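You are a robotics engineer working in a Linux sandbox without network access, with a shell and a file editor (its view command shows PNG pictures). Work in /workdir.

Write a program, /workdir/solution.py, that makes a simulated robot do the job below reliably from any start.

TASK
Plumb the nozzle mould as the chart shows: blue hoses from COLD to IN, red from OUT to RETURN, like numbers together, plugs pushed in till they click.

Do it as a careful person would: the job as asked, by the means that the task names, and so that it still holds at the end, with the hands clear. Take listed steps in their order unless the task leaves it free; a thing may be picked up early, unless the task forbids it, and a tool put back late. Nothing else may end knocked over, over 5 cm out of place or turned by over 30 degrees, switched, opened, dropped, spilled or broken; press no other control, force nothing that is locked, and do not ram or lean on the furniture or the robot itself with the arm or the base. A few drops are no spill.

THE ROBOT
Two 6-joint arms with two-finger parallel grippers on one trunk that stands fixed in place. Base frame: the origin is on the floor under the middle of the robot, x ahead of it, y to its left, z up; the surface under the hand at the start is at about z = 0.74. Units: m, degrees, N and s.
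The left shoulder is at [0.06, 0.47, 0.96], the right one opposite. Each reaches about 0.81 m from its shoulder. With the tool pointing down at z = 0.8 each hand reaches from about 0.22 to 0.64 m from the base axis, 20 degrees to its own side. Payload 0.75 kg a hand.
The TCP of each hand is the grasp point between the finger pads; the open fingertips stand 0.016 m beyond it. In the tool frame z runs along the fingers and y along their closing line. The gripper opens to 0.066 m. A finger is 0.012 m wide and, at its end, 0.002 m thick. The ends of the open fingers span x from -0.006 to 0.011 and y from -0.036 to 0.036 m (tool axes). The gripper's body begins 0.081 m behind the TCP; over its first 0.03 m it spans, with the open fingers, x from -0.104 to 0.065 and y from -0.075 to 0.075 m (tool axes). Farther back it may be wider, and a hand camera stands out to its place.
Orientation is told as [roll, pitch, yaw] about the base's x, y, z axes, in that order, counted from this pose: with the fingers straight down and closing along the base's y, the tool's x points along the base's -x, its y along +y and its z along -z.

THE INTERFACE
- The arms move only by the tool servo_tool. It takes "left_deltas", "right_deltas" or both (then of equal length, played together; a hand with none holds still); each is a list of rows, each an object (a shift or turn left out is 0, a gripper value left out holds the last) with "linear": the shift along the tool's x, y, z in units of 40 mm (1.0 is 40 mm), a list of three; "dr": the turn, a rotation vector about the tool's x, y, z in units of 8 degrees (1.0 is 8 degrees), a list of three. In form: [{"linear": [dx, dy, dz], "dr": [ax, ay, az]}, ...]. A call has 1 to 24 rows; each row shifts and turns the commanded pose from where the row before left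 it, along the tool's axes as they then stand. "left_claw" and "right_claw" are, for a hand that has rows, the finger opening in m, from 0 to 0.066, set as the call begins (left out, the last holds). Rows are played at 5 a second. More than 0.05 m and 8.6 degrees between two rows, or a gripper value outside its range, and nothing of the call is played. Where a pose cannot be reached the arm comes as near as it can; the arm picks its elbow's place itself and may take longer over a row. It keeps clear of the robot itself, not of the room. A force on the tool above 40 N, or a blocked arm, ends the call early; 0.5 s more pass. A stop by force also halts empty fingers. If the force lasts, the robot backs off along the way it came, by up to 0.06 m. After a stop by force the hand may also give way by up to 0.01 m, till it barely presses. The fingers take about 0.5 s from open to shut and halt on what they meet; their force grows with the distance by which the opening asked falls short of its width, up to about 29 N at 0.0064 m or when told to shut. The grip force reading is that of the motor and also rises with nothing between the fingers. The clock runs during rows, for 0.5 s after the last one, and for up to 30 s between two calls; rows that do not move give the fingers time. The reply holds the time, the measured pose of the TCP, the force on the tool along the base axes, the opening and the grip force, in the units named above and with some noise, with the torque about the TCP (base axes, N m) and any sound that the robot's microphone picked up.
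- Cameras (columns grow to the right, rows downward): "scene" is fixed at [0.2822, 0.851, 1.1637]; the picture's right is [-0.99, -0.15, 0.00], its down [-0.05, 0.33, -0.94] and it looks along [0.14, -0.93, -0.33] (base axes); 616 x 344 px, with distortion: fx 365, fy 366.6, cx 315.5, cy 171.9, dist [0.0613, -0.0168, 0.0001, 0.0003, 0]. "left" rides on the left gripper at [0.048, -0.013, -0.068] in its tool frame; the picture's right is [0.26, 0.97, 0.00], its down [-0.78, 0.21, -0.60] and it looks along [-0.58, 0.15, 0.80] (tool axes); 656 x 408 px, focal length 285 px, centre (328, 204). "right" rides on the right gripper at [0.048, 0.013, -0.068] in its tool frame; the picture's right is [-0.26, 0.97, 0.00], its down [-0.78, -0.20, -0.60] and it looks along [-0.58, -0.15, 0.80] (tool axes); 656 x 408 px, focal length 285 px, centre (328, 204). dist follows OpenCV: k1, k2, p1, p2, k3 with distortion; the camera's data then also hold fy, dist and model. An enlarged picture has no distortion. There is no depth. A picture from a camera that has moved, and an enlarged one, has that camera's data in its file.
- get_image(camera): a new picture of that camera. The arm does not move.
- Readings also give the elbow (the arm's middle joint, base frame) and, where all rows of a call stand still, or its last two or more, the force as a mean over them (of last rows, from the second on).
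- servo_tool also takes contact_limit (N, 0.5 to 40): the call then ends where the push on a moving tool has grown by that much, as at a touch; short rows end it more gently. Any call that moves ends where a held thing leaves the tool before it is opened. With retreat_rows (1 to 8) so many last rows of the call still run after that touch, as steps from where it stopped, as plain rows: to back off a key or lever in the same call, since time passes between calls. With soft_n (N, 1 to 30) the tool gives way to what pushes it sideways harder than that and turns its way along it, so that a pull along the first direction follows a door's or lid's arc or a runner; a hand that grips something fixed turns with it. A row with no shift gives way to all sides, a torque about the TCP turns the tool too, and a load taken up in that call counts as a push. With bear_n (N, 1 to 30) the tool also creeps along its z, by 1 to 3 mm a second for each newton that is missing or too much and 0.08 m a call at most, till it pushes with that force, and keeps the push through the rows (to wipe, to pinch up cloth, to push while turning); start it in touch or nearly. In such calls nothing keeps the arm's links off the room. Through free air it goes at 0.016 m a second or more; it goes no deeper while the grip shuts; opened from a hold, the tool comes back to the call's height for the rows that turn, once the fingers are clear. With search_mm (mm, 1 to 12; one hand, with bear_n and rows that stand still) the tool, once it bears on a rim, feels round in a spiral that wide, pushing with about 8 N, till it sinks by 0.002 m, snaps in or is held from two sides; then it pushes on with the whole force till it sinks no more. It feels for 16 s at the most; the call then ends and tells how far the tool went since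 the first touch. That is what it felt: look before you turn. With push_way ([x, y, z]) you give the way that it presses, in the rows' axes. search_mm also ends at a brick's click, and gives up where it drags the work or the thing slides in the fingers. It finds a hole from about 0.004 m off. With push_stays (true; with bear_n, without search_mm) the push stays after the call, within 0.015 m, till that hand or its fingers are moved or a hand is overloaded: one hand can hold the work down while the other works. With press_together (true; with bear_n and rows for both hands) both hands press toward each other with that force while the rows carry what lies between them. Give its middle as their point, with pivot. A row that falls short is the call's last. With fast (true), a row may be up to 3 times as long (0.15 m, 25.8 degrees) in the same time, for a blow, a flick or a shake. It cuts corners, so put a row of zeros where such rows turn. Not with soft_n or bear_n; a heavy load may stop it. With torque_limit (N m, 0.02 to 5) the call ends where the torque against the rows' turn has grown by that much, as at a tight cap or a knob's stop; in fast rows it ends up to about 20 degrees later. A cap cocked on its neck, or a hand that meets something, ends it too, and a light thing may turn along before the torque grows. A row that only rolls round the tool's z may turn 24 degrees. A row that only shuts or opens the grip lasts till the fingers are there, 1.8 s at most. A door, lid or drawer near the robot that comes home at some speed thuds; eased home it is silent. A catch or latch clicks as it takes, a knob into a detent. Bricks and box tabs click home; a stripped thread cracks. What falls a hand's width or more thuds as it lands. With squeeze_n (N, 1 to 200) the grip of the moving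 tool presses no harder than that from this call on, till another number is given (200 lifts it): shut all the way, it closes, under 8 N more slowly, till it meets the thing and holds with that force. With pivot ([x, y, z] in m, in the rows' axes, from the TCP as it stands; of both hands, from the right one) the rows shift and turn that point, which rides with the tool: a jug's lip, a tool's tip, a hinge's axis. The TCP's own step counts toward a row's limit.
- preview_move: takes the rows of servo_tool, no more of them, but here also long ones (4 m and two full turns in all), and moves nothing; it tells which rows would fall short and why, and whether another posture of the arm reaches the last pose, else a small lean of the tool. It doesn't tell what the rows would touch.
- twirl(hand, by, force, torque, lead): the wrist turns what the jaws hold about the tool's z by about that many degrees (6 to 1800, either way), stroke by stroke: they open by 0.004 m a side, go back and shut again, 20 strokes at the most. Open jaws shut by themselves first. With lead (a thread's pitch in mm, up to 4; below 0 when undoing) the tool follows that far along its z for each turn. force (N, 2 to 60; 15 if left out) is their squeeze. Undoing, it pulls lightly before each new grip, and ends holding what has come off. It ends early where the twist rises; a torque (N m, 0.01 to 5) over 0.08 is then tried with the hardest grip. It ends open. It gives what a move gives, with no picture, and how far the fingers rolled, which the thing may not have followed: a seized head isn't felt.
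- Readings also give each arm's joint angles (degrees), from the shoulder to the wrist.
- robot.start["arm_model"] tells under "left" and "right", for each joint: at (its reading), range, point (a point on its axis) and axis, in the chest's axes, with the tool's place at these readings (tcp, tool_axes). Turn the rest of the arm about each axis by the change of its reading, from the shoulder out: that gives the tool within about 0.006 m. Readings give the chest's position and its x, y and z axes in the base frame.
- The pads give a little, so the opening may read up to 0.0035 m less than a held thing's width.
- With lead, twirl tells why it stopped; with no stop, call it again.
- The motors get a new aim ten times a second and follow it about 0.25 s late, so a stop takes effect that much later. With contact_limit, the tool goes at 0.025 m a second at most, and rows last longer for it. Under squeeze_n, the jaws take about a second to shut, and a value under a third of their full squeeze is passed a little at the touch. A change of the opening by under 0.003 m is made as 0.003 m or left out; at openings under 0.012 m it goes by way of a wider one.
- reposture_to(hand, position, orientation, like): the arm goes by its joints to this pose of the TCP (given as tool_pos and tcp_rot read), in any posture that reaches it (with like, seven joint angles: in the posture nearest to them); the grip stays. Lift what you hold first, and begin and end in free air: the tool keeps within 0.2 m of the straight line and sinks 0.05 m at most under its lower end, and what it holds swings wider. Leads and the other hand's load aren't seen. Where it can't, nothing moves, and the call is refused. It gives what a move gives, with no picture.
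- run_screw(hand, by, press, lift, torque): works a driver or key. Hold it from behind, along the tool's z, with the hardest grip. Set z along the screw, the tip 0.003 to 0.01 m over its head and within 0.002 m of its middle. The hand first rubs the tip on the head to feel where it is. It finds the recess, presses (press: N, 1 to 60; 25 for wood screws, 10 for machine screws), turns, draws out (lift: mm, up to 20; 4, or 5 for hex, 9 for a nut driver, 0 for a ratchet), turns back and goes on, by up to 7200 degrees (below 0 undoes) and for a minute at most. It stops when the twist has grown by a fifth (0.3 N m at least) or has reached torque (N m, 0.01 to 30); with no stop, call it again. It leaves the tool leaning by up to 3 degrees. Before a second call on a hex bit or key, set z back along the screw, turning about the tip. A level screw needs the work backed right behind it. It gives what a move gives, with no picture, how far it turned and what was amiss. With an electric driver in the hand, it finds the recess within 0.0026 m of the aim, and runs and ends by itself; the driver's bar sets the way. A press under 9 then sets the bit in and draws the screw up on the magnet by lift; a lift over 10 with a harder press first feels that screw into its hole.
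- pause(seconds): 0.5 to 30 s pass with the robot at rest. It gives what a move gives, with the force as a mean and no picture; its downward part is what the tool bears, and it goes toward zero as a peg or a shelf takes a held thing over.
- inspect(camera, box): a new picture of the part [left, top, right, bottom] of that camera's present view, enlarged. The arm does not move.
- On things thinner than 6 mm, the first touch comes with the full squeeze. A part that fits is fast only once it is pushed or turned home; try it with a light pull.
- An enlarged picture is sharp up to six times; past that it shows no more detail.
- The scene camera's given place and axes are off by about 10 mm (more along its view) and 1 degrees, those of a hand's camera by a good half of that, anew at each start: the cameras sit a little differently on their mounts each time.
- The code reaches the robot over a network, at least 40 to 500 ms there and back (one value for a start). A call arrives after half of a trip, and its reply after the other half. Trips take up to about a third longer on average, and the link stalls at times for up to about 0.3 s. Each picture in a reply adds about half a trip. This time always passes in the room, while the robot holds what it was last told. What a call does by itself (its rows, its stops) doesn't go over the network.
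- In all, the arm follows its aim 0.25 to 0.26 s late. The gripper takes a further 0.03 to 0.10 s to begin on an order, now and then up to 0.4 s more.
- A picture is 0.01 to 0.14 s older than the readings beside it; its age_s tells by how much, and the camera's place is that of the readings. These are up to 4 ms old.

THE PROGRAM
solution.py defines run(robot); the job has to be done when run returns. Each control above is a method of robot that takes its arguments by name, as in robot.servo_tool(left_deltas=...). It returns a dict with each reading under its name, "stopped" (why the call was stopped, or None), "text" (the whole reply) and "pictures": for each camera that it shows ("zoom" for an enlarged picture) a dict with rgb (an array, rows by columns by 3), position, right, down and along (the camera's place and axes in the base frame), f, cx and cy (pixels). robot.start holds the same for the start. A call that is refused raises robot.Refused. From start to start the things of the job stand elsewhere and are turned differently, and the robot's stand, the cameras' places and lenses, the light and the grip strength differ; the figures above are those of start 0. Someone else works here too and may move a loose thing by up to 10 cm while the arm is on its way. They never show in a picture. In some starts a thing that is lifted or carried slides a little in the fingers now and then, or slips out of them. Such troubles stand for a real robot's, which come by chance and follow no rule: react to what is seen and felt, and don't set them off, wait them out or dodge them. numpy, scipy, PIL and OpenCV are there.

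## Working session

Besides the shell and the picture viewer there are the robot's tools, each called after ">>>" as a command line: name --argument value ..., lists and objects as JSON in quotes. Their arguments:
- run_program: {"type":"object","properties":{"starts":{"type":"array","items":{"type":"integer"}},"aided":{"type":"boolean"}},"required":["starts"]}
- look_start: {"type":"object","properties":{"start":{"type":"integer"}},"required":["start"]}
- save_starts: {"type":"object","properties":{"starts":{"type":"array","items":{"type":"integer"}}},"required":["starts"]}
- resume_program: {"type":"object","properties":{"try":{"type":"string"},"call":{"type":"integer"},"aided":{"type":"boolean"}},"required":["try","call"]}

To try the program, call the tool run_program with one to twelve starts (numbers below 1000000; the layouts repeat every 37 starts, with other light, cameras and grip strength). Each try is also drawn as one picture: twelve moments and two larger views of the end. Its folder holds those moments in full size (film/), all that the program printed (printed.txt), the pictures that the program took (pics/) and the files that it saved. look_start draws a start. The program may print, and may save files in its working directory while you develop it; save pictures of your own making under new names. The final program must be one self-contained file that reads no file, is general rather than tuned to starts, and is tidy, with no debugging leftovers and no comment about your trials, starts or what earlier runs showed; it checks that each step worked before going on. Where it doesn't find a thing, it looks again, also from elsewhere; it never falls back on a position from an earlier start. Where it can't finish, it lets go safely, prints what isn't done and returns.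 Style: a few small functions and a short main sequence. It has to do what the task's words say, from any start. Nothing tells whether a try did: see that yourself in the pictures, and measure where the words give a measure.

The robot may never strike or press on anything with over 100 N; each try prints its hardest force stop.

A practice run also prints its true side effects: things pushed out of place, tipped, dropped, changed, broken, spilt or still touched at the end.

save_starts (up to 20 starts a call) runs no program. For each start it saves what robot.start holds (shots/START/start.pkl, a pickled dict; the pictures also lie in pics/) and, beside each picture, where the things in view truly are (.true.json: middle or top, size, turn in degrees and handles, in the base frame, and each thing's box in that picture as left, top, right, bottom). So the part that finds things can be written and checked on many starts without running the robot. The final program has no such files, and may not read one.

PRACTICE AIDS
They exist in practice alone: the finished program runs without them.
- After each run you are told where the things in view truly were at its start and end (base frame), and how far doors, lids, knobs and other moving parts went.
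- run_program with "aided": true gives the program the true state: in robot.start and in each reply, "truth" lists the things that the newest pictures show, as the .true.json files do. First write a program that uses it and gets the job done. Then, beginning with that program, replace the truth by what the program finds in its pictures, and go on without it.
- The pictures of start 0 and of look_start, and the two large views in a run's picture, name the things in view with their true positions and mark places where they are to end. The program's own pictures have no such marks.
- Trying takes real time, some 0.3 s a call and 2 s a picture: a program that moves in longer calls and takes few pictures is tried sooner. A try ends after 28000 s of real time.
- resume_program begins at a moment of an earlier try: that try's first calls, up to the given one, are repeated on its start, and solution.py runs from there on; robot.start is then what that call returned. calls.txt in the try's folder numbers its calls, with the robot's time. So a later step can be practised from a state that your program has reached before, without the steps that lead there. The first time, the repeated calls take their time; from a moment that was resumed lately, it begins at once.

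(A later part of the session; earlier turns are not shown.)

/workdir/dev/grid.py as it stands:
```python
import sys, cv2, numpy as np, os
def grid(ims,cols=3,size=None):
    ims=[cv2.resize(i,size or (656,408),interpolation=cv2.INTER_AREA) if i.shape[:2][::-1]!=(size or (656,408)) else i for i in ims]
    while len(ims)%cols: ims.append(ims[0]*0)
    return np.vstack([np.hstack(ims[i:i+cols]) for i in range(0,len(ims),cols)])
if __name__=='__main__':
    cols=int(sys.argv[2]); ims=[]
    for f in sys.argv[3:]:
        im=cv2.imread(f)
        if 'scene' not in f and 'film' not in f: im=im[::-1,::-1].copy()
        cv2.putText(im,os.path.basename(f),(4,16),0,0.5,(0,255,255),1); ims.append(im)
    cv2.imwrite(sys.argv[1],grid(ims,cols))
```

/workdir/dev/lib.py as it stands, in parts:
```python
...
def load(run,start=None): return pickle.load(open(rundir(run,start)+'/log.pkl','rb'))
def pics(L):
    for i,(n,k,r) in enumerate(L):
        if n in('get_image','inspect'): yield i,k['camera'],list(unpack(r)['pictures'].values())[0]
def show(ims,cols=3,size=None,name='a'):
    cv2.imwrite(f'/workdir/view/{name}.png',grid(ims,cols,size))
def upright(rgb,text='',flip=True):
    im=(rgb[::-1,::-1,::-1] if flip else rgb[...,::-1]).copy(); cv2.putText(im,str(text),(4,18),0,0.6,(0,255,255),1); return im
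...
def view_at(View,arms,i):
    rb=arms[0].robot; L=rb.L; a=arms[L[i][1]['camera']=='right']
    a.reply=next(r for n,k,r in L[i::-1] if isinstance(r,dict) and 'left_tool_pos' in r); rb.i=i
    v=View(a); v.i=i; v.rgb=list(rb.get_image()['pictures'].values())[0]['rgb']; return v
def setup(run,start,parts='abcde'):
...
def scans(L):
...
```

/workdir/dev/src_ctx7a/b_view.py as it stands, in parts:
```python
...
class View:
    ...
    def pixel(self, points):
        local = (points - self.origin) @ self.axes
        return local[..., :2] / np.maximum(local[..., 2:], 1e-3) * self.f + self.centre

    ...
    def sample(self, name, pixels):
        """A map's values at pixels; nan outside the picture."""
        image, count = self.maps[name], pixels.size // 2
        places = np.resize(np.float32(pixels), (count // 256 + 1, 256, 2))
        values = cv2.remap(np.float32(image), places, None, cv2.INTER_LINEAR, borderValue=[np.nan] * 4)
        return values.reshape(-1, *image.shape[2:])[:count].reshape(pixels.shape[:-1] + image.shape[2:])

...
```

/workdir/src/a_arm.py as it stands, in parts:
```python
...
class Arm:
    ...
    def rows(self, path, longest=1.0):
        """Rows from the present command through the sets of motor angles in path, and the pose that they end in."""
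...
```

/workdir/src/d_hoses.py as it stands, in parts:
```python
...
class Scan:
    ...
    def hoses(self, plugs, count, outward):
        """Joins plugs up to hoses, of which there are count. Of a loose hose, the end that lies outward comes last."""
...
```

View /workdir/runs/036_start47/film.png

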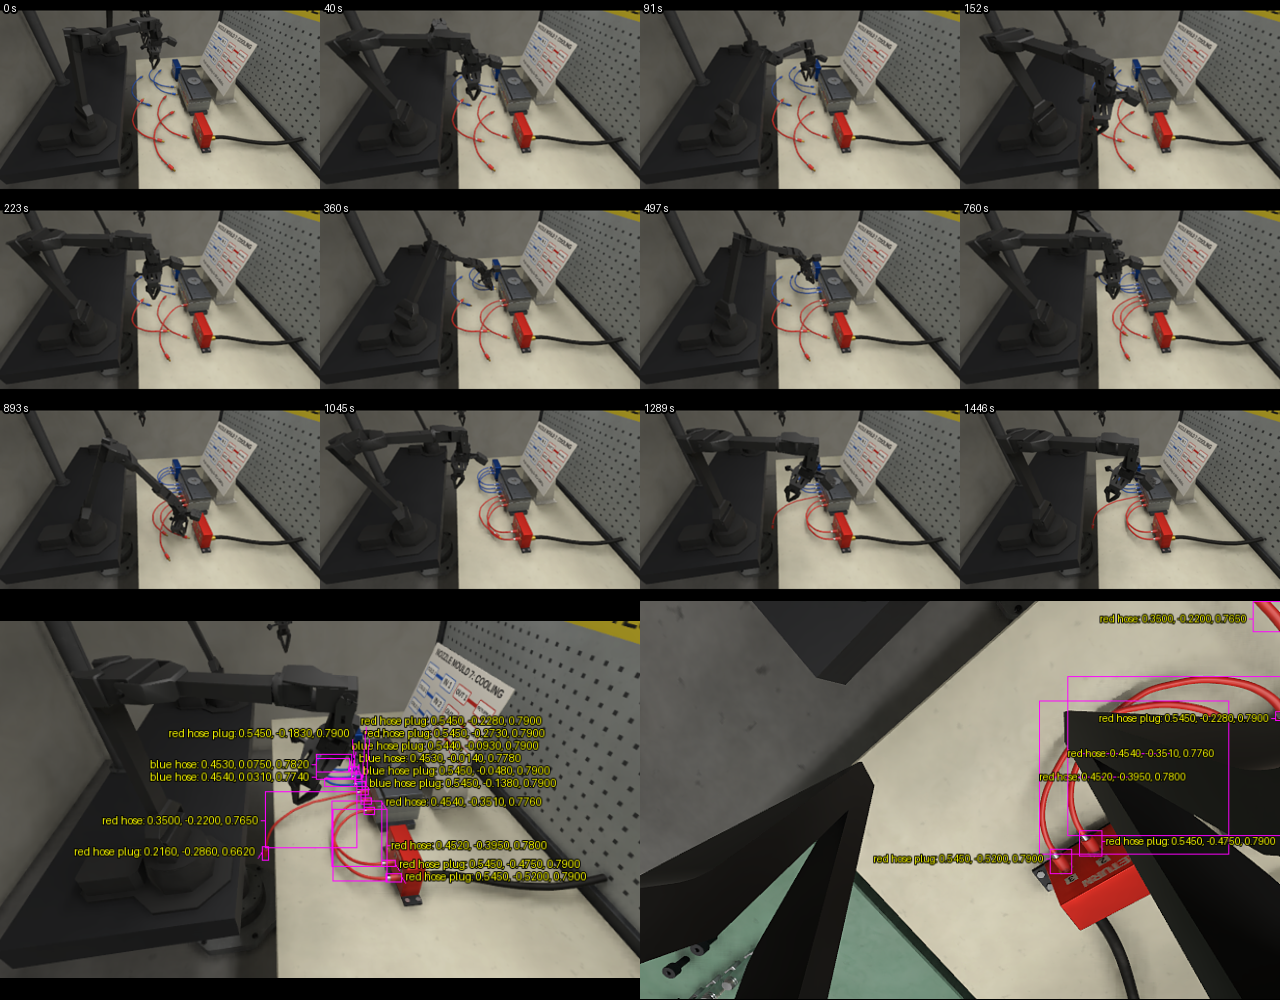

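View /workdir/runs/036_start44/film.png

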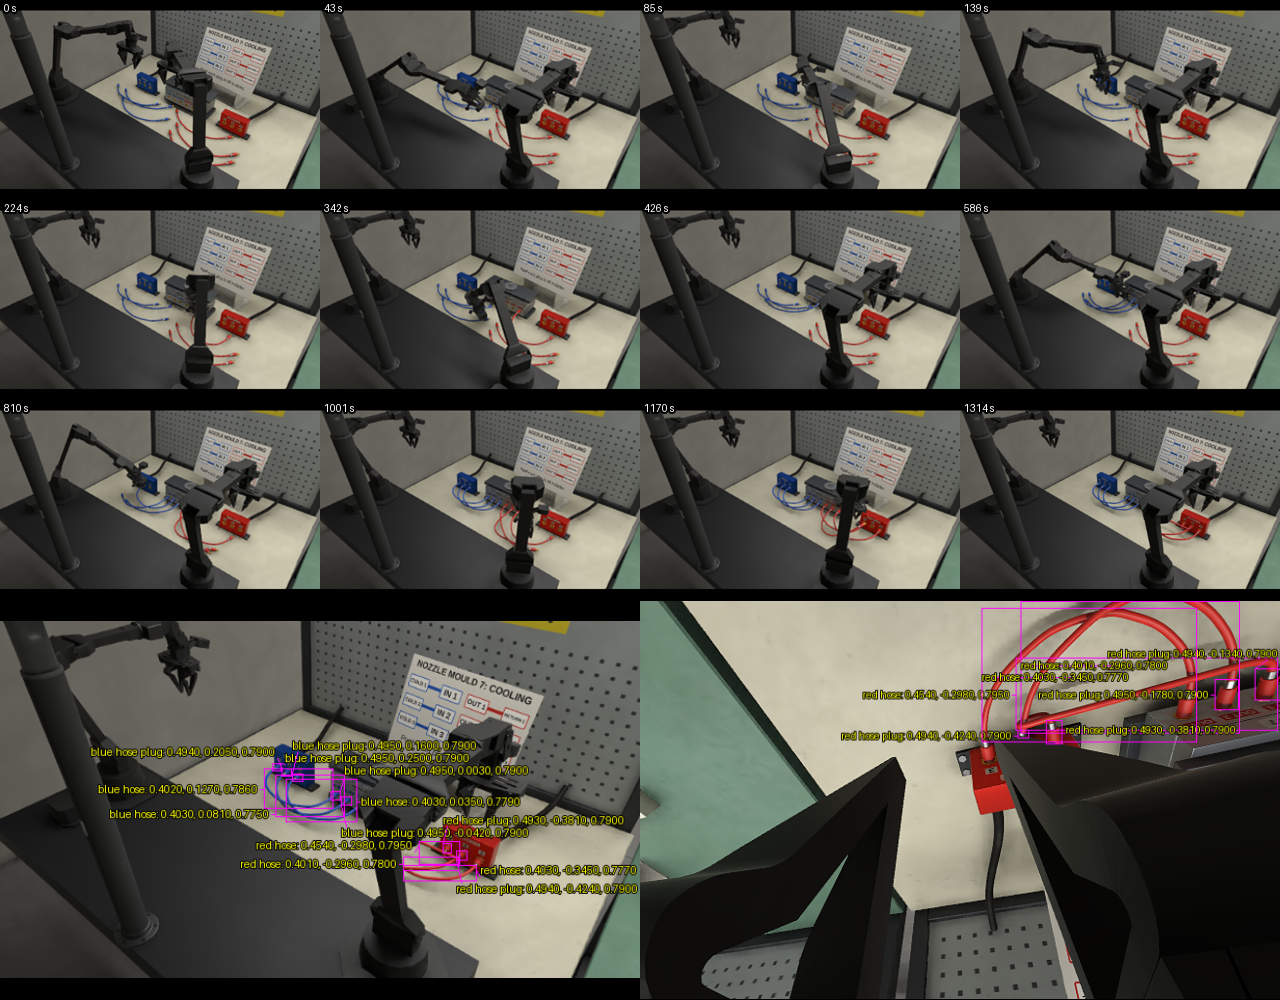

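```bash
cd /workdir; awk '$1>=755 && $1 ~ /^[0-9]+$/ && $2!="push" && $2!="plugs"' runs/036_start47/notes.txt | cut -c1-170 | head -60; cat > dev/seq.py <<'EOF'
"montage of logged pictures: run start idx..."
from lib import *
L=load(*sys.argv[1:3]); P={i:p for i,c,p in pics(L)}; ims=[]
for w in map(int,sys.argv[4:]):
    i=min(P,key=lambda j:abs(j-w)); ims.append(upright(P[i]['rgb'],i))
show(ims,int(sys.argv[3]),(480,298))
EOF
cd dev; python3 - <<'EOF'
from lib import *
L=load(36,47)
print([i for i,(n,k,r) in enumerate(L) if n=='inspect' and 740<i<920])
for i in list(range(856,872))+list(range(len(L)-8,len(L))):
    n,k,r=L[i]
    if n!='note' and n!='inspect': print(i,n,{a:(len(b) if isinstance(b,list) else b) for a,b in k.items()}, r if isinstance(r,str) else (r.get('right_tool_pos'),r.get('right_tcp_rot'),r.get('stopped'),r.get('text','')[-200:] if 'short' in r.get('text','') or 'reach' in r.get('text','') else ''))
EOF
```

```text
758 scan red 4 [(76, [(0, 3), (1, 2)]), (335, [(0, 3), (1, 1), (2, 2)])]
761 MOVE 42 [ 0.39  -0.429  0.747] (3, 0) right 20 -7 0
765 hover 1.0 [-0.   0.1  0.8] [ 389.5 -429.3  748.2]
767   glide [ 0.2 -0.6  0.1] [ 0.2  0.1 -0.2 -0.1  0.2 -0. ]
769   down [-0.6 -0.4  3.5]
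771   grip 14.6 33.3 [-6.7  2.4 16.7]
775 look 0.94 [-2.5 -1.3 -2.3] [ -3.4  -1.3 -15.5]
776 socket 0.94 [-0.3 -0.1  0.1]
777 strain 36 122
779 DONE None
794 scan red 4 [(76, [(0, 3), (1, 2)]), (336, [(0, 3), (1, 1), (2, 2)])]
797 MOVE 68 [ 0.387 -0.567  0.748] (3, 2) right 20 0 0
801 hover 0.99 [0.1 0.5 0.2] [ 386.7 -566.7  748. ]
803   glide [0.5 0.9 0.3] [ 0.3 -0.2 -0.  -0.1  0.1 -0.1]
805   down [-0.4  0.5  1.9]
807   grip 14.6 33.4 [-8.4 -0.7 15.5]
811 look 0.87 [ 0.9 -0.6 -1.3] [ 0.2 -0.3  0.5]
812 socket 1.0 [-0.5 -0.1  0.5]
813 strain 17 3
815   glide [-2.8 -0.9  0.9] [ 0.3 -0.1 -1.1 -0.6  0.1  0.5]
817   glide [-1.5  0.2 -0.2] [ 0.2 -0.2 -1.1 -0.2  0.3  0. ]
819   enter [ 1.9  0.3 -0. ]
837 DONE home
852 scan red 2 [(47, [(0, 1)]), (300, [(0, 0), (1, 1)])]
856 TUG 63 right [ 382.8 -329.6  768.5] [-25.8 145.7   0. ] [0. 0. 0.]
860   glide [-2.3 -0.6 -1.4] [ 0.1 -0.3  0.  -0.1 -0.2 -0.1]
862   glide [0.3 0.6 1.4] [ 0.1 -0.1 -0.  -0.3 -0.1  0. ]
864   glide [ 0.4 -1.  -1.8] [ 0.3 -0.3 -0.  -0.3 -0.   0.2]
866   down [ 0.7 -0.2  0.4]
868   pinch 5.1000000000000005
884 scan red 1 [(45, [(0, 0)])]
896 scan red 1 [(45, [(0, 0)])]
908 scan red 1 [(45, [(0, 0)])]
922 scan red 1 [(45, [(0, 0)])]
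934 scan red 1 [(45, [(0, 0)])]
946 scan red 1 [(45, [(0, 0)])]
960 scan red 1 [(45, [(0, 0)])]
972 scan red 1 [(45, [(0, 0)])]
984 scan red 1 [(45, [(0, 0)])]
998 scan red 1 [(45, [(0, 0)])]
1010 scan red 1 [(45, [(0, 0)])]
1022 scan red 1 [(45, [(0, 0)])]
1036 scan red 1 [(45, [(0, 0)])]
1048 scan red 1 [(45, [(0, 0)])]
1060 scan red 1 [(45, [(0, 0)])]
1074 scan red 1 [(45, [(0, 0)])]
1086 scan red 1 [(45, [(0, 0)])]
1098 scan red 1 [(45, [(0, 0)])]
1112 scan red 1 [(45, [(0, 0)])]
1124 scan red 1 [(45, [(0, 0)])]
1136 scan red 1 [(45, [(0, 0)])]
1150 scan red 1 [(45, [(0, 0)])]
1162 scan red 1 [(45, [(0, 0)])]
1174 scan red 1 [(45, [(0, 0)])]
1188 scan red 1 [(45, [(0, 0)])]
1200 scan red 1 [(45, [(0, 0)])]
1212 scan red 1 [(45, [(0, 0)])]
[749, 751, 753, 755, 757, 764, 774, 785, 787, 789, 791, 793, 800, 810, 843, 845, 847, 849, 851, 875, 877, 879, 881, 883, 887, 889, 891, 893, 895, 899, 901, 903, 905, 907, 913, 915, 917, 919]
857 servo_tool {'right_deltas': 23, 'right_claw': 0.022} ([0.3788, -0.3147, 0.8658], [0.5, -16.6, -82.7], None, '')
858 servo_tool {'right_deltas': 13} ([0.392, -0.3277, 0.8233], [2.3, -15.7, -83.1], None, '')
859 servo_tool {'right_deltas': 12} ([0.3847, -0.3294, 0.7899], [1.2, -15.7, -82.2], None, '')
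861 servo_tool {'right_deltas': 13} ([0.3872, -0.3282, 0.7927], [1.7, -15.4, -82.4], None, '')
863 servo_tool {'right_deltas': 13} ([0.3874, -0.3298, 0.7895], [1.4, -15.7, -82.1], None, '')
865 servo_tool {'right_deltas': 6} ([0.3874, -0.3285, 0.7695], [1.4, -15.6, -81.8], None, '')
867 servo_tool {'right_deltas': 3, 'right_claw': 0.0} ([0.3878, -0.3279, 0.7688], [1.7, -15.4, -81.9], None, '')
869 servo_tool {'right_deltas': 22} ([0.3554, -0.1883, 0.7819], [1.9, -16.3, -82.9], None, '')
870 servo_tool {'right_deltas': 3, 'right_claw': 0.034} ([0.3558, -0.1874, 0.7821], [1.9, -16.2, -83.0], None, '')
871 servo_tool {'right_deltas': 9} ([0.3517, -0.1749, 0.8839], [0.9, -18.2, -83.8], None, '')
1208 servo_tool {'right_deltas': 4} ([0.3387, -0.3847, 1.0612], [-5.5, 18.7, -28.6], None, '')
1210 servo_tool {'right_deltas': 4} ([0.3347, -0.506, 1.0642], [-5.5, 19.8, -28.5], None, '')
1214 preview_move {'right_deltas': 14} (None, None, None, "right hand would fall short: row 13, 14 (row 13: the arm would meet the robot's body; short by 0.043 m and 0.0 degrees; no clear posture reaches the last pose from here)")
```

```bash
cd /workdir/dev; python3 t20.py 36 47 2,3 758 852 884 2>&1 | cut -c1-200 | grep -v plugs; python3 - <<'EOF'
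from lib import *
L=load(36,47)
for i in range(len(L)-6,len(L)): print(i,L[i][0],str(L[i][1])[:80], L[i][2] if isinstance(L[i][2],str) else '')
EOF
tail -3 ../runs/036_start47/calls.txt | cut -c1-300; cat ../runs/036_start47/printed.txt
```

```text
   scan red 4 [(76, [(0, 3), (1, 2)]), (335, [(0, 3), (1, 1), (2, 2)])]
     [ 385. -568.  748.]  (3, 2) burial 72 doubt 0 under False intr -46 (5, 'right', (20, 0, 0))
     [ 390. -429.  747.]  (3, 0) burial 0 doubt 0 under False intr 3 (84, 'right', (20, -7, 0))
   times 2.0 0.2 0.0
   scan red 2 [(47, [(0, 1)]), (300, [(0, 0), (1, 1)])]
     [ 458. -459.  750.]  (3, 0) burial 0 doubt 0 under False intr 16 None
    tug 309 63 right [ 383. -330.  769.] [-26. 146.   0.] [0. 0. 0.]
    tug 309 72 right [ 387. -282.  770.] [ 28. 145.   0.] [0. 0. 0.]
   times 0.5 0.1 6.3
   scan red 1 [(45, [(0, 0)])]
     [ 152. -259.  742.] hidden (3, 0) burial 0 doubt 0 under False intr -171 (5, 'right', (20, 0, 0))
   times 0.4 0.1 0.0
1209 inspect {'camera': 'right', 'box': [149, 56, 559, 311]} 
1210 servo_tool {'right_deltas': [{'linear': [-0.32499999999999996, -0.6749999999999999, -0.0599 
1211 inspect {'camera': 'right', 'box': [148, 56, 558, 311]} 
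1212 note scan 
1213 note plugs 
1214 preview_move {'right_deltas': [{'linear': [0.1325, 0.17750000000000002, 0.28500000000000003], 
877 1444.0 s servo_tool
878 1444.3 s inspect
879 1445.7 s preview_move
Not done: no plug has clicked into RETURN 1.
calls 1215 real 969 cpu 168
```

View /workdir/view/a.png

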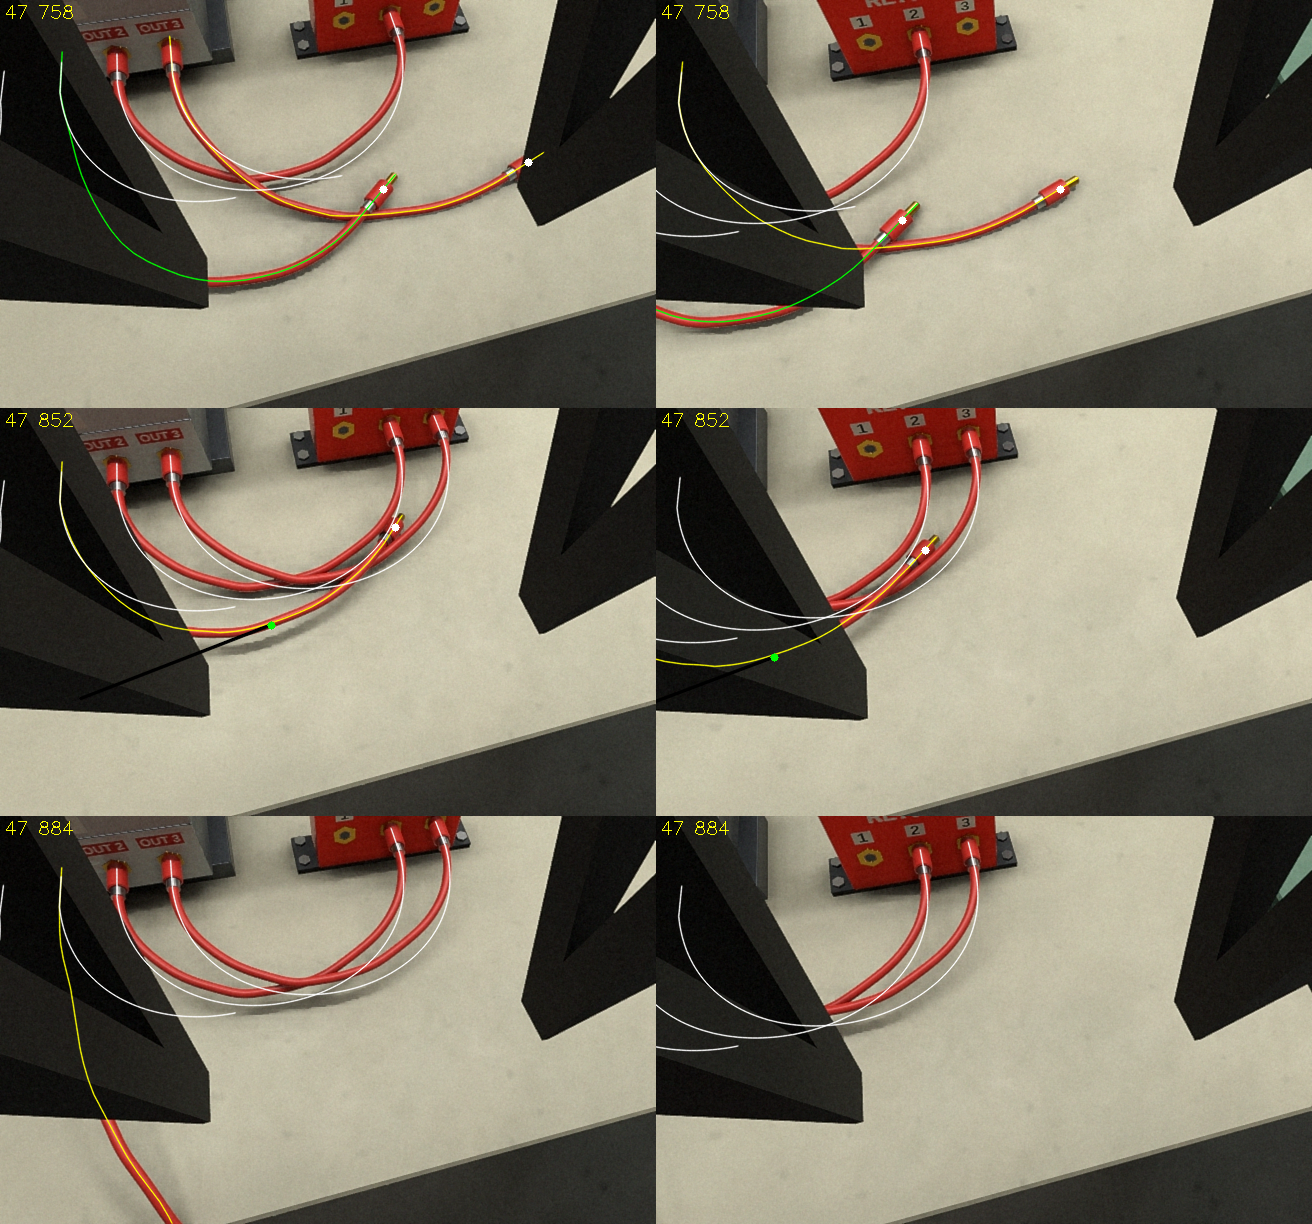

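```bash
cd /workdir/dev; awk '$1>=885 && $1 ~ /^[0-9]+$/ && $2!="push" && $2!="plugs" && $2!="glide"' ../runs/036_start44/notes.txt | cut -c1-130 | head -40; python3 t20.py 36 44 2 805 890 969 1023 1055 2>&1 | cut -c1-200 | grep -v "plugs\|times\|scan"; cp ../view/a.png /tmp/a44.png;  python3 t20.py 36 39 2 735 803 831 860 2>&1 | cut -c1-200 | grep -v "plugs\|times\|scan"; python3 - <<'EOF'
import cv2,numpy as np
a=cv2.imread('/tmp/a44.png'); b=cv2.imread('/workdir/view/a.png')
T=[a[i*408:(i+1)*408] for i in range(5)]+[b[i*408:(i+1)*408] for i in range(4)]
from grid import grid
cv2.imwrite('/workdir/view/a.png',grid(T,3,(520,323)))
EOF
```

```text
890 scan red 3 [(88, [(0, 2), (1, 1)]), (135, [(0, 0), (1, 1), (2, 2)])]
902 scan red 3 [(95, [(0, 2), (1, 1)]), (135, [(0, 0), (1, 1), (2, 2)])]
915 scan red 3 [(89, [(0, 2), (1, 1)]), (135, [(0, 0), (1, 1), (2, 2)])]
918 MOVE 19 [ 0.457 -0.449  0.748] (3, 2) right 20 -7 0
922 hover 1.0 [ 1.   0.3 -1.4] [ 457.6 -448.6  747. ]
926   down [0.7 0.7 1.8]
928   grip 14.4 32.0 [-7.6 -2.  16.7]
932 look 0.9 [ 0.3  0.3 -0.6] [ 0.  -0.3  0.1]
933 socket 1.0 [-0.5  0.3 -0.3]
934 strain 11 9
938   enter [ 2.6 -0.3 -0.9]
954 DONE home
969 scan red 1 [(45, [(0, 0)])]
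981 scan red 1 [(45, [(0, 0)])]
994 scan red 1 [(45, [(0, 0)])]
998 TUG 87 right [ 419.2 -363.7  793.3] [-26.7  70.1   0. ] [ -0.    0.  -28.5]
1005   down [0.4 1.  0.2]
1007   pinch 8.4
1023 scan red 2 [(49, [(0, 1)]), (300, [(0, 0), (1, 1)])]
1027 TUG 156 right [ 329.  -267.   756.7] [-12.1 139.5   0. ] [0. 0. 0.]
1033   down [-1.1 -0.4  1.9]
1035   pinch 4.6
1051 scan red 2 [(51, [(0, 1)]), (300, [(0, 0), (1, 1)])]
1054 MOVE 65 [ 0.405 -0.327  0.747] (3, 1) right 20 -14 -12
1058 hover 0.82 [0.6 1.2 0.5] [ 406.1 -325.7  748. ]
1062   down [ 1.4 -3.5  2.1]
1064   grip 14.9 31.8 [-4.9  4.3 14.5]
1068 look 0.94 [-2.3  0.4 -0.1] [-1.2 -1.4 -3.7]
1069 socket 0.72 [-0.1  0.  -0.6]
1070 strain 24 16
1088   enter [0.5 0.8 0.8]
1116 DONE home
     [ 457. -448.  747.]  (3, 2) burial 10 doubt 0 under False intr -70 (25, 'right', (20, -7, 0))
     [ 296. -398.  748.]  (3, 1) burial 127 doubt 0 under False intr 3 (89, 'right', (20, 0, -12))
     [ 328. -419.  748.]  (3, 0) burial 5 doubt 0 under False intr -3 (25, 'right', (20, -7, -12))
     [ 457. -449.  747.]  (3, 2) burial 5 doubt 0 under False intr -27 (26, 'right', (20, -7, 0))
     [ 461. -388.  787.] hidden (3, 1) burial 115 doubt 0 under False intr 9 None
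    tug 75 240 right [ 329. -250.  761.] [ 10. 148.   0.] [0. 0. 0.]
    tug 75 242 right [ 329. -244.  761.] [  5. 128.   0.] [0. 0. 0.]
     [ 457. -386.  799.] hidden (3, 1) burial 0 doubt 0 under False intr 0 (61, 'right', (15, 0, 0))
    tug 161 108 right [ 420. -364.  790.] [-27.  70.   0.] [  0.  -0. -28.]
    tug 161 112 right [ 417. -362.  789.] [-18.  72.   0.] [  0.  -0. -24.]
     [ 462. -381.  748.]  (3, 1) burial 0 doubt 0 under False intr 22 None
    tug 114 156 right [ 329. -267.  757.] [-12. 139.   0.] [0. 0. 0.]
    tug 114 159 right [ 328. -255.  757.] [ 28. 145.   0.] [0. 0. 0.]
     [ 405. -327.  747.]  (3, 1) burial 0 doubt 0 under False intr 10 (129, 'right', (20, -14, -12))
     [ 405. -456.  747.]  (3, 2) burial 158 doubt 0 under False intr -70 (5, 'right', (20, 0, 0))
     [ 531. -427.  747.]  (3, 1) burial 0 doubt 0 under False intr -14 None
    tug 106 100 right [ 439. -262.  765.] [ 7. 39.  0.] [0. 0. 0.]
    tug 106 120 right [ 434. -244.  770.] [-21.  38.   0.] [0. 0. 0.]
     [ 532. -428.  747.]  (3, 1) burial 0 doubt 0 under False intr 20 None
    tug 139 128 right [ 435. -203.  788.] [18. 44.  0.] [0. 0. 0.]
    tug 139 128 right [ 438. -191.  790.] [34. 34.  0.] [0. 0. 0.]
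     [ 532. -401.  747.]  (3, 1) burial 0 doubt 0 under False intr 0 None
    tug 138 157 right [ 421. -175.  790.] [ 45. 137.   0.] [0. 0. 0.]
    tug 138 158 right [ 421. -175.  790.] [ 46. 141.   0.] [0. 0. 0.]
     [ 473. -277.  750.]  (3, 1) burial 0 doubt 0 under False intr -5 (3, 'right', (20, 0, 0))
```

View /workdir/view/a.png

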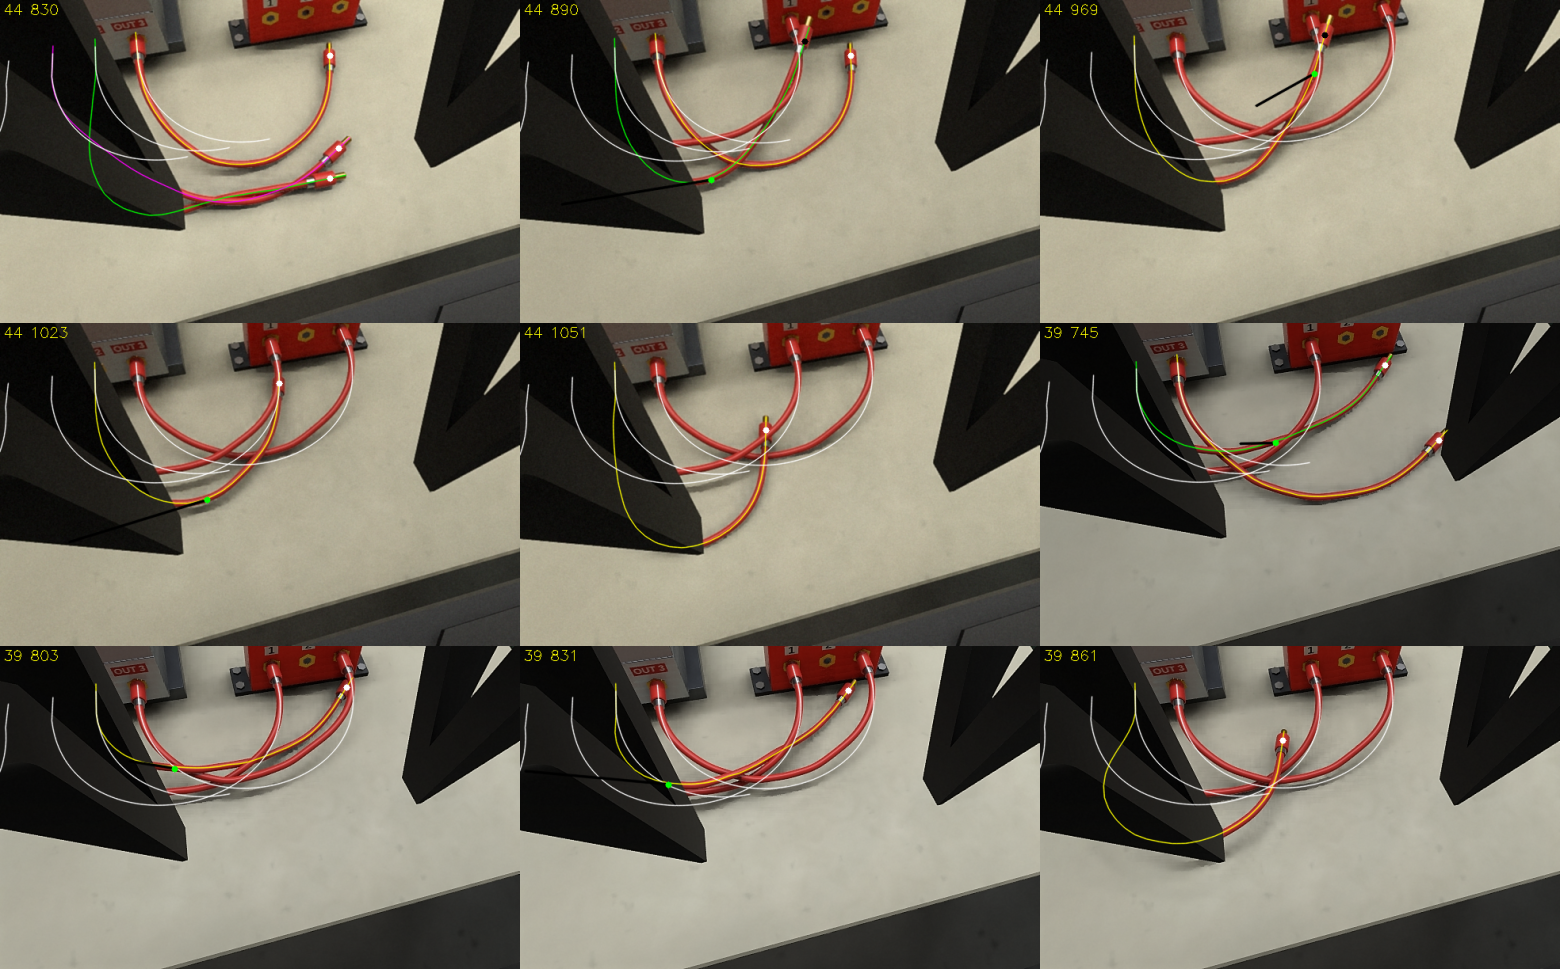

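```bash
cd /workdir/dev; nproc; cat > t25.py <<'EOF'
"rebuild hoses of the scan before each decision"
from lib import *
from multiprocessing import Pool
import os
def work(job):
    run,s=job; cv2.setNumThreads(1)
    ns,L,arms,st=setup(run,s,'abcdef'); out=[]; S=scans(L); filled={}; states={}
    for i,(n,k,r) in enumerate(L):
        if n=='note' and k=='MOVE': sock=r[2]
        if n=='note' and k=='DONE' and r[0]: filled[sock]=True
        if n=='note' and k=='scan': states[i]=dict(filled)
    for j,(i,idx) in enumerate(S):
        if j+1<len(S) and set(idx)<=set(S[j+1][1]): continue
        if len(out)>40: break
        col=L[i][2][0]; st.filled=states[i]; P=L[i+1][2]; P=P if isinstance(P,list) else P[0]
        V=[view_at(ns['View'],arms,q) for q in idx]; sc=ns['Scan'](V,col,st); inner=1 if col=='blue' else 2
        H=list(sc.hoses([ns['Plug'](col,m,a,so) for m,a,so in P],sum((inner^1,n) not in st.filled for n in range(3)),np.array([0,1 if col=='blue' else -1,0])))
        nxt=next(((q,k,r) for q,(n,k,r) in enumerate(L) if q>i and n=='note' and k in('MOVE','TUG')),None)
        out.append(dict(run=run,s=s,i=i,idx=idx,col=col,filled=states[i],next=nxt,hoses=[dict(plug=vars(h.plug),far=vars(h.far),course=h.course,doubt=h.doubt,under=h.under) for h in H]))
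    return out
if __name__=='__main__':
    jobs=[(int(r),int(d.split('start')[-1])) for r in sys.argv[1:] for d in sorted(glob.glob(f'/workdir/runs/{int(r):03d}_start*'))]
    with Pool(os.cpu_count()) as p: R=sum(p.map(work,jobs,1),[])
    old=pickle.load(open('H.pkl','rb')) if os.path.exists('H.pkl') else []
    pickle.dump([o for o in old if (o['run'],o['s']) not in jobs]+R,open('H.pkl','wb')); print(len(R))
EOF
export OMP_NUM_THREADS=1 OPENBLAS_NUM_THREADS=1; time python3 t25.py 32 33 34 35 36
```

```text
2
693
real	5m18.420s
user	10m20.714s
sys	0m3.278s
```

```bash
cd /workdir/dev; cat > t26.py <<'EOF'
"same-colour crossings: height difference and shading"
from lib import *
from scipy.spatial.distance import cdist
H=pickle.load(open('H.pkl','rb')); C=[]
for o in H:
    hs=o['hoses']
    for a in range(len(hs)):
        for b in range(a+1,len(hs)):
            A,B=hs[a]['course'],hs[b]['course']; D=cdist(A[:,:2],B[:,:2]); m=D.min(1)
            for i in range(8,min(len(A)-8,60)):
                if m[i]<0.003 and m[i]==m[max(0,i-8):i+9].min():
                    j=D[i].argmin()
                    if not 3<j<len(B)-4: continue
                    ta,tb=A[i+2]-A[i-2],B[j+2]-B[j-2]; ang=np.degrees(np.arccos(abs(ta[:2]@tb[:2])/np.linalg.norm(ta[:2])/np.linalg.norm(tb[:2])))
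                    C.append(dict(o=o,a=a,b=b,i=i,j=j,dz=A[i,2]-B[j,2],ang=ang))
print(len(C)); dz=np.array([c['dz'] for c in C])*1e3; print(np.histogram(np.abs(dz),[0,1,2,3,4,6,8,12,20,100]))
rs=np.random.default_rng(1); sel=[c for c in C if c['o']['run']==36 and c['o']['s']==44 and c['o']['i']==830]+[C[k] for k in rs.choice(len(C),38,replace=False)]
ims=[]
for c in sel:
    o=c['o']; ns,L,arms,st=setup(o['run'],o['s'],'abcd'); A,B=o['hoses'][c['a']]['course'],o['hoses'][c['b']]['course']; P=A[c['i']]
    V=[view_at(ns['View'],arms,q) for q in o['idx'][:5]]
    def sc(v):
        px=v.pixel(P+np.array([[0.02,0,0],[-0.02,0,0],[0,0.02,0],[0,-0.02,0]])); l=v.sample('light',px)
        return np.nan_to_num(l).min()+np.nan_to_num(v.sample('light',v.pixel(P[None]))[0])-np.linalg.norm(v.origin[1]-P[1])*100
    v=max(V,key=sc); px=v.pixel(P); M=np.array([[-2.6,0,75+2.6*px[0]],[0,-2.6,75+2.6*px[1]]]); im=cv2.warpAffine(v.rgb[...,::-1],M,(150,150),flags=cv2.INTER_CUBIC)
    top,k=(A,c['i']) if c['dz']>0 else (B,c['j'])
    for q in top[[max(0,k-5),min(len(top)-1,k+5)]]: cv2.circle(im,tuple(np.int32(M@np.r_[v.pixel(q),1]).tolist()),3,(0,255,0),-1)
    cv2.putText(im,f"{abs(c['dz'])*1e3:.0f}",(2,14),0,0.5,(0,0,0),2); ims.append((abs(c['dz']),im))
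show([im for d,im in ims[:2]+sorted(ims[2:],key=lambda t:t[0])],10)
EOF
python3 t26.py
```

```text
542
(array([ 57,  55,  71,  73, 123,  71,  64,  24,   4]), array([  0,   1,   2,   3,   4,   6,   8,  12,  20, 100]))
```

View /workdir/view/a.png

```text
read_image /workdir/view/a.png failed: ret.returncode=1, ret.stderr=b'convert: the picture is 6560x1632 pixels; each side may be at most 4096\n'
```

```bash
cd /workdir/dev; sed -i 's/key=lambda t:t\[0\])\],10)/key=lambda t:t[0])],10,(150,150))/' t26.py; python3 t26.py
```

```text
542
(array([ 57,  55,  71,  73, 123,  71,  64,  24,   4]), array([  0,   1,   2,   3,   4,   6,   8,  12,  20, 100]))
```

View /workdir/view/a.png

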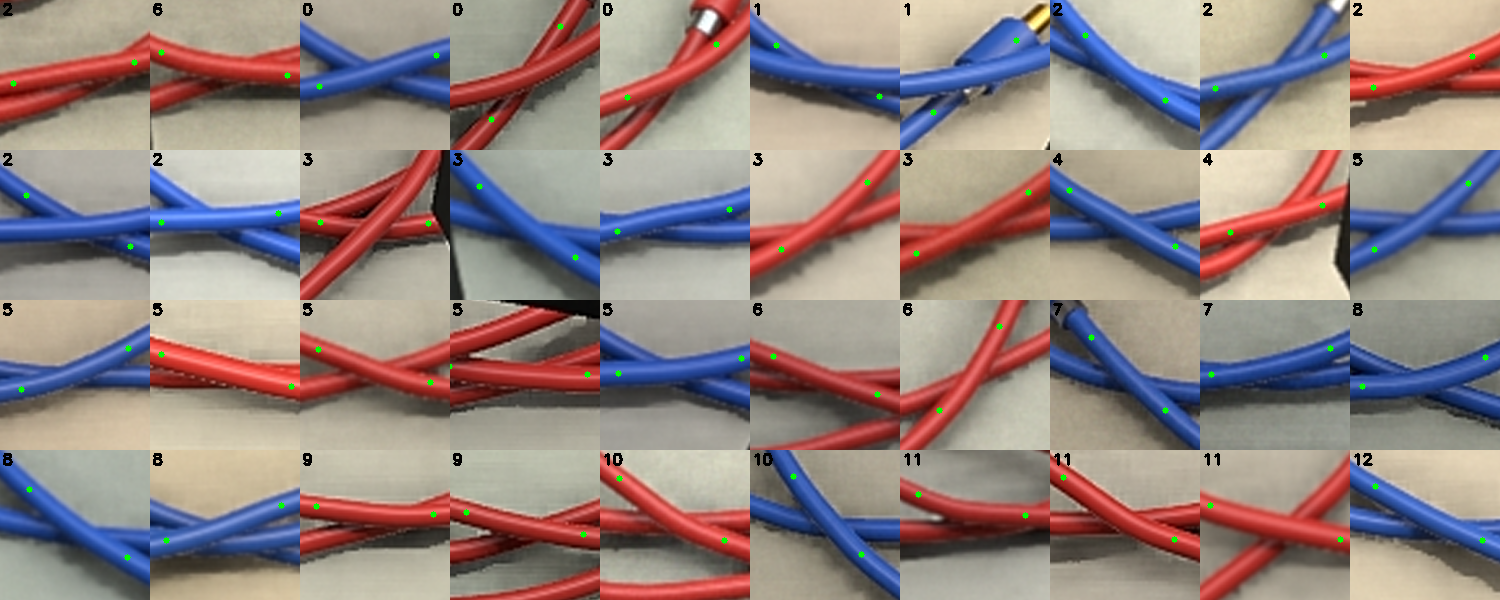

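```bash
cd /workdir/dev; cat > t27.py <<'EOF'
"consequences of picking a hose that lies under another"
from lib import *
from scipy.spatial.distance import cdist
H=pickle.load(open('H.pkl','rb')); rows=[]; logs={}
def notes(o):
    k=(o['run'],o['s'])
    if k not in logs: logs[k]=[(i,k2.strip(),r) for i,(n,k2,r) in enumerate(load(*k)) if n=='note']
    return logs[k]
for n,o in enumerate(H):
    if not o['next'] or o['next'][1]!='MOVE': continue
    q,_,mv=o['next']; hs=o['hoses']; own=[h for h in hs if np.linalg.norm(h['plug']['middle']-mv[1])<0.003]
    if not own: continue
    A=own[0]['course']; best=None
    for h in hs:
        if h is own[0]: continue
        B=h['course']; D=cdist(A[:,:2],B[:,:2]); m=D.min(1)
        for i in range(0,65):
            if m[i]<0.003 and m[i]==m[max(0,i-8):i+9].min():
                j=D[i].argmin()
                if B[j,2]-A[i,2]>0.001 and best is None or (best and i<best[0] and B[j,2]-A[i,2]>0.001): best=(i,j if h['far']['socket'] else min(j,len(B)-j),h)
    N=[t for t in notes(o) if t[0]>q]; done=next(t for t in N if t[1]=='DONE'); lk=next((t for t in N if t[1]=='look' and t[0]<done[0]),None)
    nx=next((p for p in H[n+1:n+4] if p['col']==o['col'] and p['s']==o['s'] and p['run']==o['run']),None)
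    raised=nx and any(h['plug']['hidden'] or h['plug']['middle'][2]>0.758 for h in nx['hoses'])
    before=any(h['plug']['hidden'] or h['plug']['middle'][2]>0.758 for h in hs if h is not own[0])
    moved=0
    if best and nx: moved=min(np.linalg.norm(best[2]['plug']['middle']-h[e]['middle']) for h in nx['hoses'] for e in('plug','far')) if nx['hoses'] else 0
    rows.append(dict(o=o,q=q,outer=mv[2][0] in(0,3),i=best and best[0]*4,j=best and best[1]*4,fail=done[2][0] is None,tilt=lk and abs(lk[2][2][2]),bad=bool(raised and not before),moved=moved))
for outer in (False,True):
    for lo,hi in ((None,None),(0,60),(60,100),(100,150),(150,200),(200,270)):
        G=[r for r in rows if r['outer']==outer and (r['i'] is None if lo is None else r['i'] is not None and lo<=r['i']<hi)]
        if G: print(outer,lo,hi,'n',len(G),'fail',sum(r['fail'] for r in G),'tilt>6',sum((r['tilt'] or 0)>6 for r in G),'raised',sum(r['bad'] for r in G),'moved',np.sort([round(r['moved']*1e3) for r in G])[-6:])
for r in rows:
    if r['bad'] or r['fail']: print(r['o']['run'],r['o']['s'],r['q'],r['outer'],r['i'],r['j'],'fail' if r['fail'] else '','bad' if r['bad'] else '',end=' | ')
EOF
python3 t27.py
```

```text
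False None None n 178 fail 10 tilt>6 5 raised 0 moved [0 0 0 0 0 0]
False 60 100 n 1 fail 1 tilt>6 1 raised 0 moved [0]
False 100 150 n 5 fail 0 tilt>6 0 raised 0 moved [ 1  3  6  7 46]
False 150 200 n 27 fail 0 tilt>6 0 raised 0 moved [23 23 24 40 44 52]
False 200 270 n 40 fail 0 tilt>6 0 raised 0 moved [ 5  5  5 14 42 52]
True None None n 196 fail 11 tilt>6 1 raised 0 moved [0 0 0 0 0 0]
True 0 60 n 1 fail 0 tilt>6 1 raised 0 moved [41]
True 60 100 n 2 fail 0 tilt>6 0 raised 0 moved [26 49]
True 100 150 n 5 fail 0 tilt>6 0 raised 1 moved [ 14  16  18  22 169]
True 150 200 n 26 fail 0 tilt>6 0 raised 0 moved [18 24 25 30 73 79]
True 200 270 n 20 fail 0 tilt>6 0 raised 0 moved [19 20 21 22 23 52]
32 18 827 True None None fail  | 32 21 857 True None None fail  | 33 22 831 True None None fail  | 33 23 727 True None None fail  | 33 24 587 True None None fail  | 33 29 164 False None None fail  | 34 30 257 False None None fail  | 34 30 366 False 96 32 fail  | 34 33 906 True None None fail  | 34 33 931 True None None fail  | 34 35 89 False None None fail  | 34 36 245 False None None fail  | 34 36 296 False None None fail  | 34 36 639 False None None fail  | 35 3 442 False None None fail  | 35 33 883 True None None fail  | 35 33 904 True None None fail  | 35 36 247 False None None fail  | 36 42 239 False None None fail  | 36 42 853 True None None fail  | 36 44 468 False None None fail  | 36 44 833 True 104 76  bad | 36 47 761 True None None fail  | 
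```

```bash
cd /workdir/runs; cat 03[2-6]_start*/notes.txt | awk '$2=="MOVE"{print $3}' | sort -n | awk '{a[NR]=$1} END{print NR, a[int(NR*.5)],a[int(NR*.8)],a[int(NR*.9)],a[int(NR*.95)]; for(i=NR-24;i<=NR;i++) printf "%s ",a[i]; print ""}'; grep -H "TUG" 03[2-6]_start*/notes.txt | cut -c1-110; grep -H MOVE 03[2-6]_start*/notes.txt | awk '$3>95' | cut -c1-100; awk '$1>=850 && $1<=900 && $1 ~ /^[0-9]+$/ && $2!="plugs" && $2!="glide"' 036_start42/notes.txt | cut -c1-140; cd ../dev; python3 - <<'EOF'
from lib import *
L=load(36,42)
for i,(n,k,r) in enumerate(L):
    if isinstance(r,dict) and r.get('stopped'): print(i,r['stopped'][:90],r['right_tool_pos'],r['right_tcp_rot'])
EOF
```

```text
501 10 28 53 67
69 70 72 72 73 75 77 78 78 79 80 81 83 83 87 87 91 95 97 103 106 106 106 117 160 
032_start21/notes.txt:830 TUG 185 right [ 426.  -248.1  789.4] [15.  98.9  0. ] [0. 0. 0.]
032_start21/notes.txt:889 TUG 31 right [ 380.  -338.6  758.3] [ 4.7 83.9  0. ] [0. 0. 0.]
032_start21/notes.txt:917 TUG 18 right [ 364.8 -335.5  758.5] [-10.9  38.    0. ] [  0.   -0.  -16.7]
034_start33/notes.txt:957 TUG 52 right [ 438.  -375.   758.2] [-28.2  18.3   0. ] [ -0.   -0.  -17.7]
034_start36/notes.txt:706 TUG 16 right [ 332.3 -113.3  758.1] [28.3 14.   0. ] [ 0.   0.  -8.7]
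035_start33/notes.txt:926 TUG 117 right [ 388.3 -179.8  773.6] [28.1 33.9  0. ] [0. 0. 0.]
036_start39/notes.txt:807 TUG 128 right [ 435.5 -203.   787.8] [18.3 44.4  0. ] [0. 0. 0.]
036_start39/notes.txt:835 TUG 157 right [ 421.5 -174.6  789.7] [ 45.4 136.7   0. ] [0. 0. 0.]
036_start44/notes.txt:998 TUG 87 right [ 419.2 -363.7  793.3] [-26.7  70.1   0. ] [ -0.    0.  -28.5]
036_start44/notes.txt:1027 TUG 156 right [ 329.  -267.   756.7] [-12.1 139.5   0. ] [0. 0. 0.]
036_start47/notes.txt:856 TUG 63 right [ 382.8 -329.6  768.5] [-25.8 145.7   0. ] [0. 0. 0.]
033_start24/notes.txt:89 MOVE 97 [ 0.49  -0.167  0.747] (2, 2) right 20 -7 0
034_start36/notes.txt:981 MOVE 103 [ 0.349 -0.365  0.748] (3, 0) right 20 0 0
034_start36/notes.txt:1037 MOVE 106 [ 0.517 -0.385  0.747] (3, 2) right 20 0 0
035_start36/notes.txt:718 MOVE 106 [ 0.346 -0.365  0.748] (3, 0) right 20 0 0
035_start36/notes.txt:780 MOVE 106 [ 0.516 -0.385  0.748] (3, 2) right 20 0 0
036_start39/notes.txt:748 MOVE 160 [ 0.405 -0.456  0.747] (3, 2) right 20 0 0
036_start50/notes.txt:90 MOVE 117 [ 0.358 -0.068  0.748] (1, 2) right 25 0 0
850 scan red 2 [(49, [(0, 1)]), (300, [(0, 0), (1, 1)])]
853 MOVE 5 [ 0.326 -0.449  0.747] (3, 2) right 20 0 -12
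857 hover 0.98 [-0.6 -0.5 -0.5] [ 325.1 -449.2  746.8]
861   down [-1.2 -0.8  1.1]
863   grip 14.6 28.5 [-7.9  0.8 15. ]
867 look 0.92 [-0.3 -0.  -0.3] [ 0.1 -0.7  0.2]
868 socket 1.0 [-0.2  0.1 -1.1]
869 strain 19 1
873   enter [ 1.7 -0.1 -0.6]
875   push 5 0 [ 3.1 -0.2  0.1] [-0.1 -0. ] [-6.4, -0.3, 3.2]  
877   push 9 0 [ 5.  -0.1  1.1] [-0.1  0.3] [-12.5, -0.6, 3.6]  
879   push 12 0 [8.7 0.3 2.4] [0.1 0.2] [-15.6, -2.6, 2.3]  
881   push 14 0 [14.4  0.5  3.5] [-0.   0.8] [-14.8, -1.3, 4.1]  
883   push 16 0 [22.2  1.   3. ] [0.4 0.8] [-15.0, -1.3, 2.6]  
886 look 0.43 [ 7.7 -0.3  4. ] [-0.4  0.8 -1. ]
887 look 0.57 [15.7 -0.4  1.4] [-0.9 -0.2 -2.7]
888 seat [ 6.6 -1.2 -4.2]
892 look 0.86 [ 1.2  0.3 -2.7] [-1.2 -0.7 -4.5]
893 socket 1.0 [ 0.2 -0.1 -1. ]
894 strain 31 160
896 DONE None
248 stopped in row 1 (right hand): the force on the tool passed its limit at 40 N (the reading [0.355, -0.1238, 0.7593] [-3.6, -18.6, 33.2]
862 stopped in row 1 (right hand): the force on the tool passed its limit at 40 N (the reading [0.3098, -0.4434, 0.7564] [0.1, -18.1, -72.1]
```

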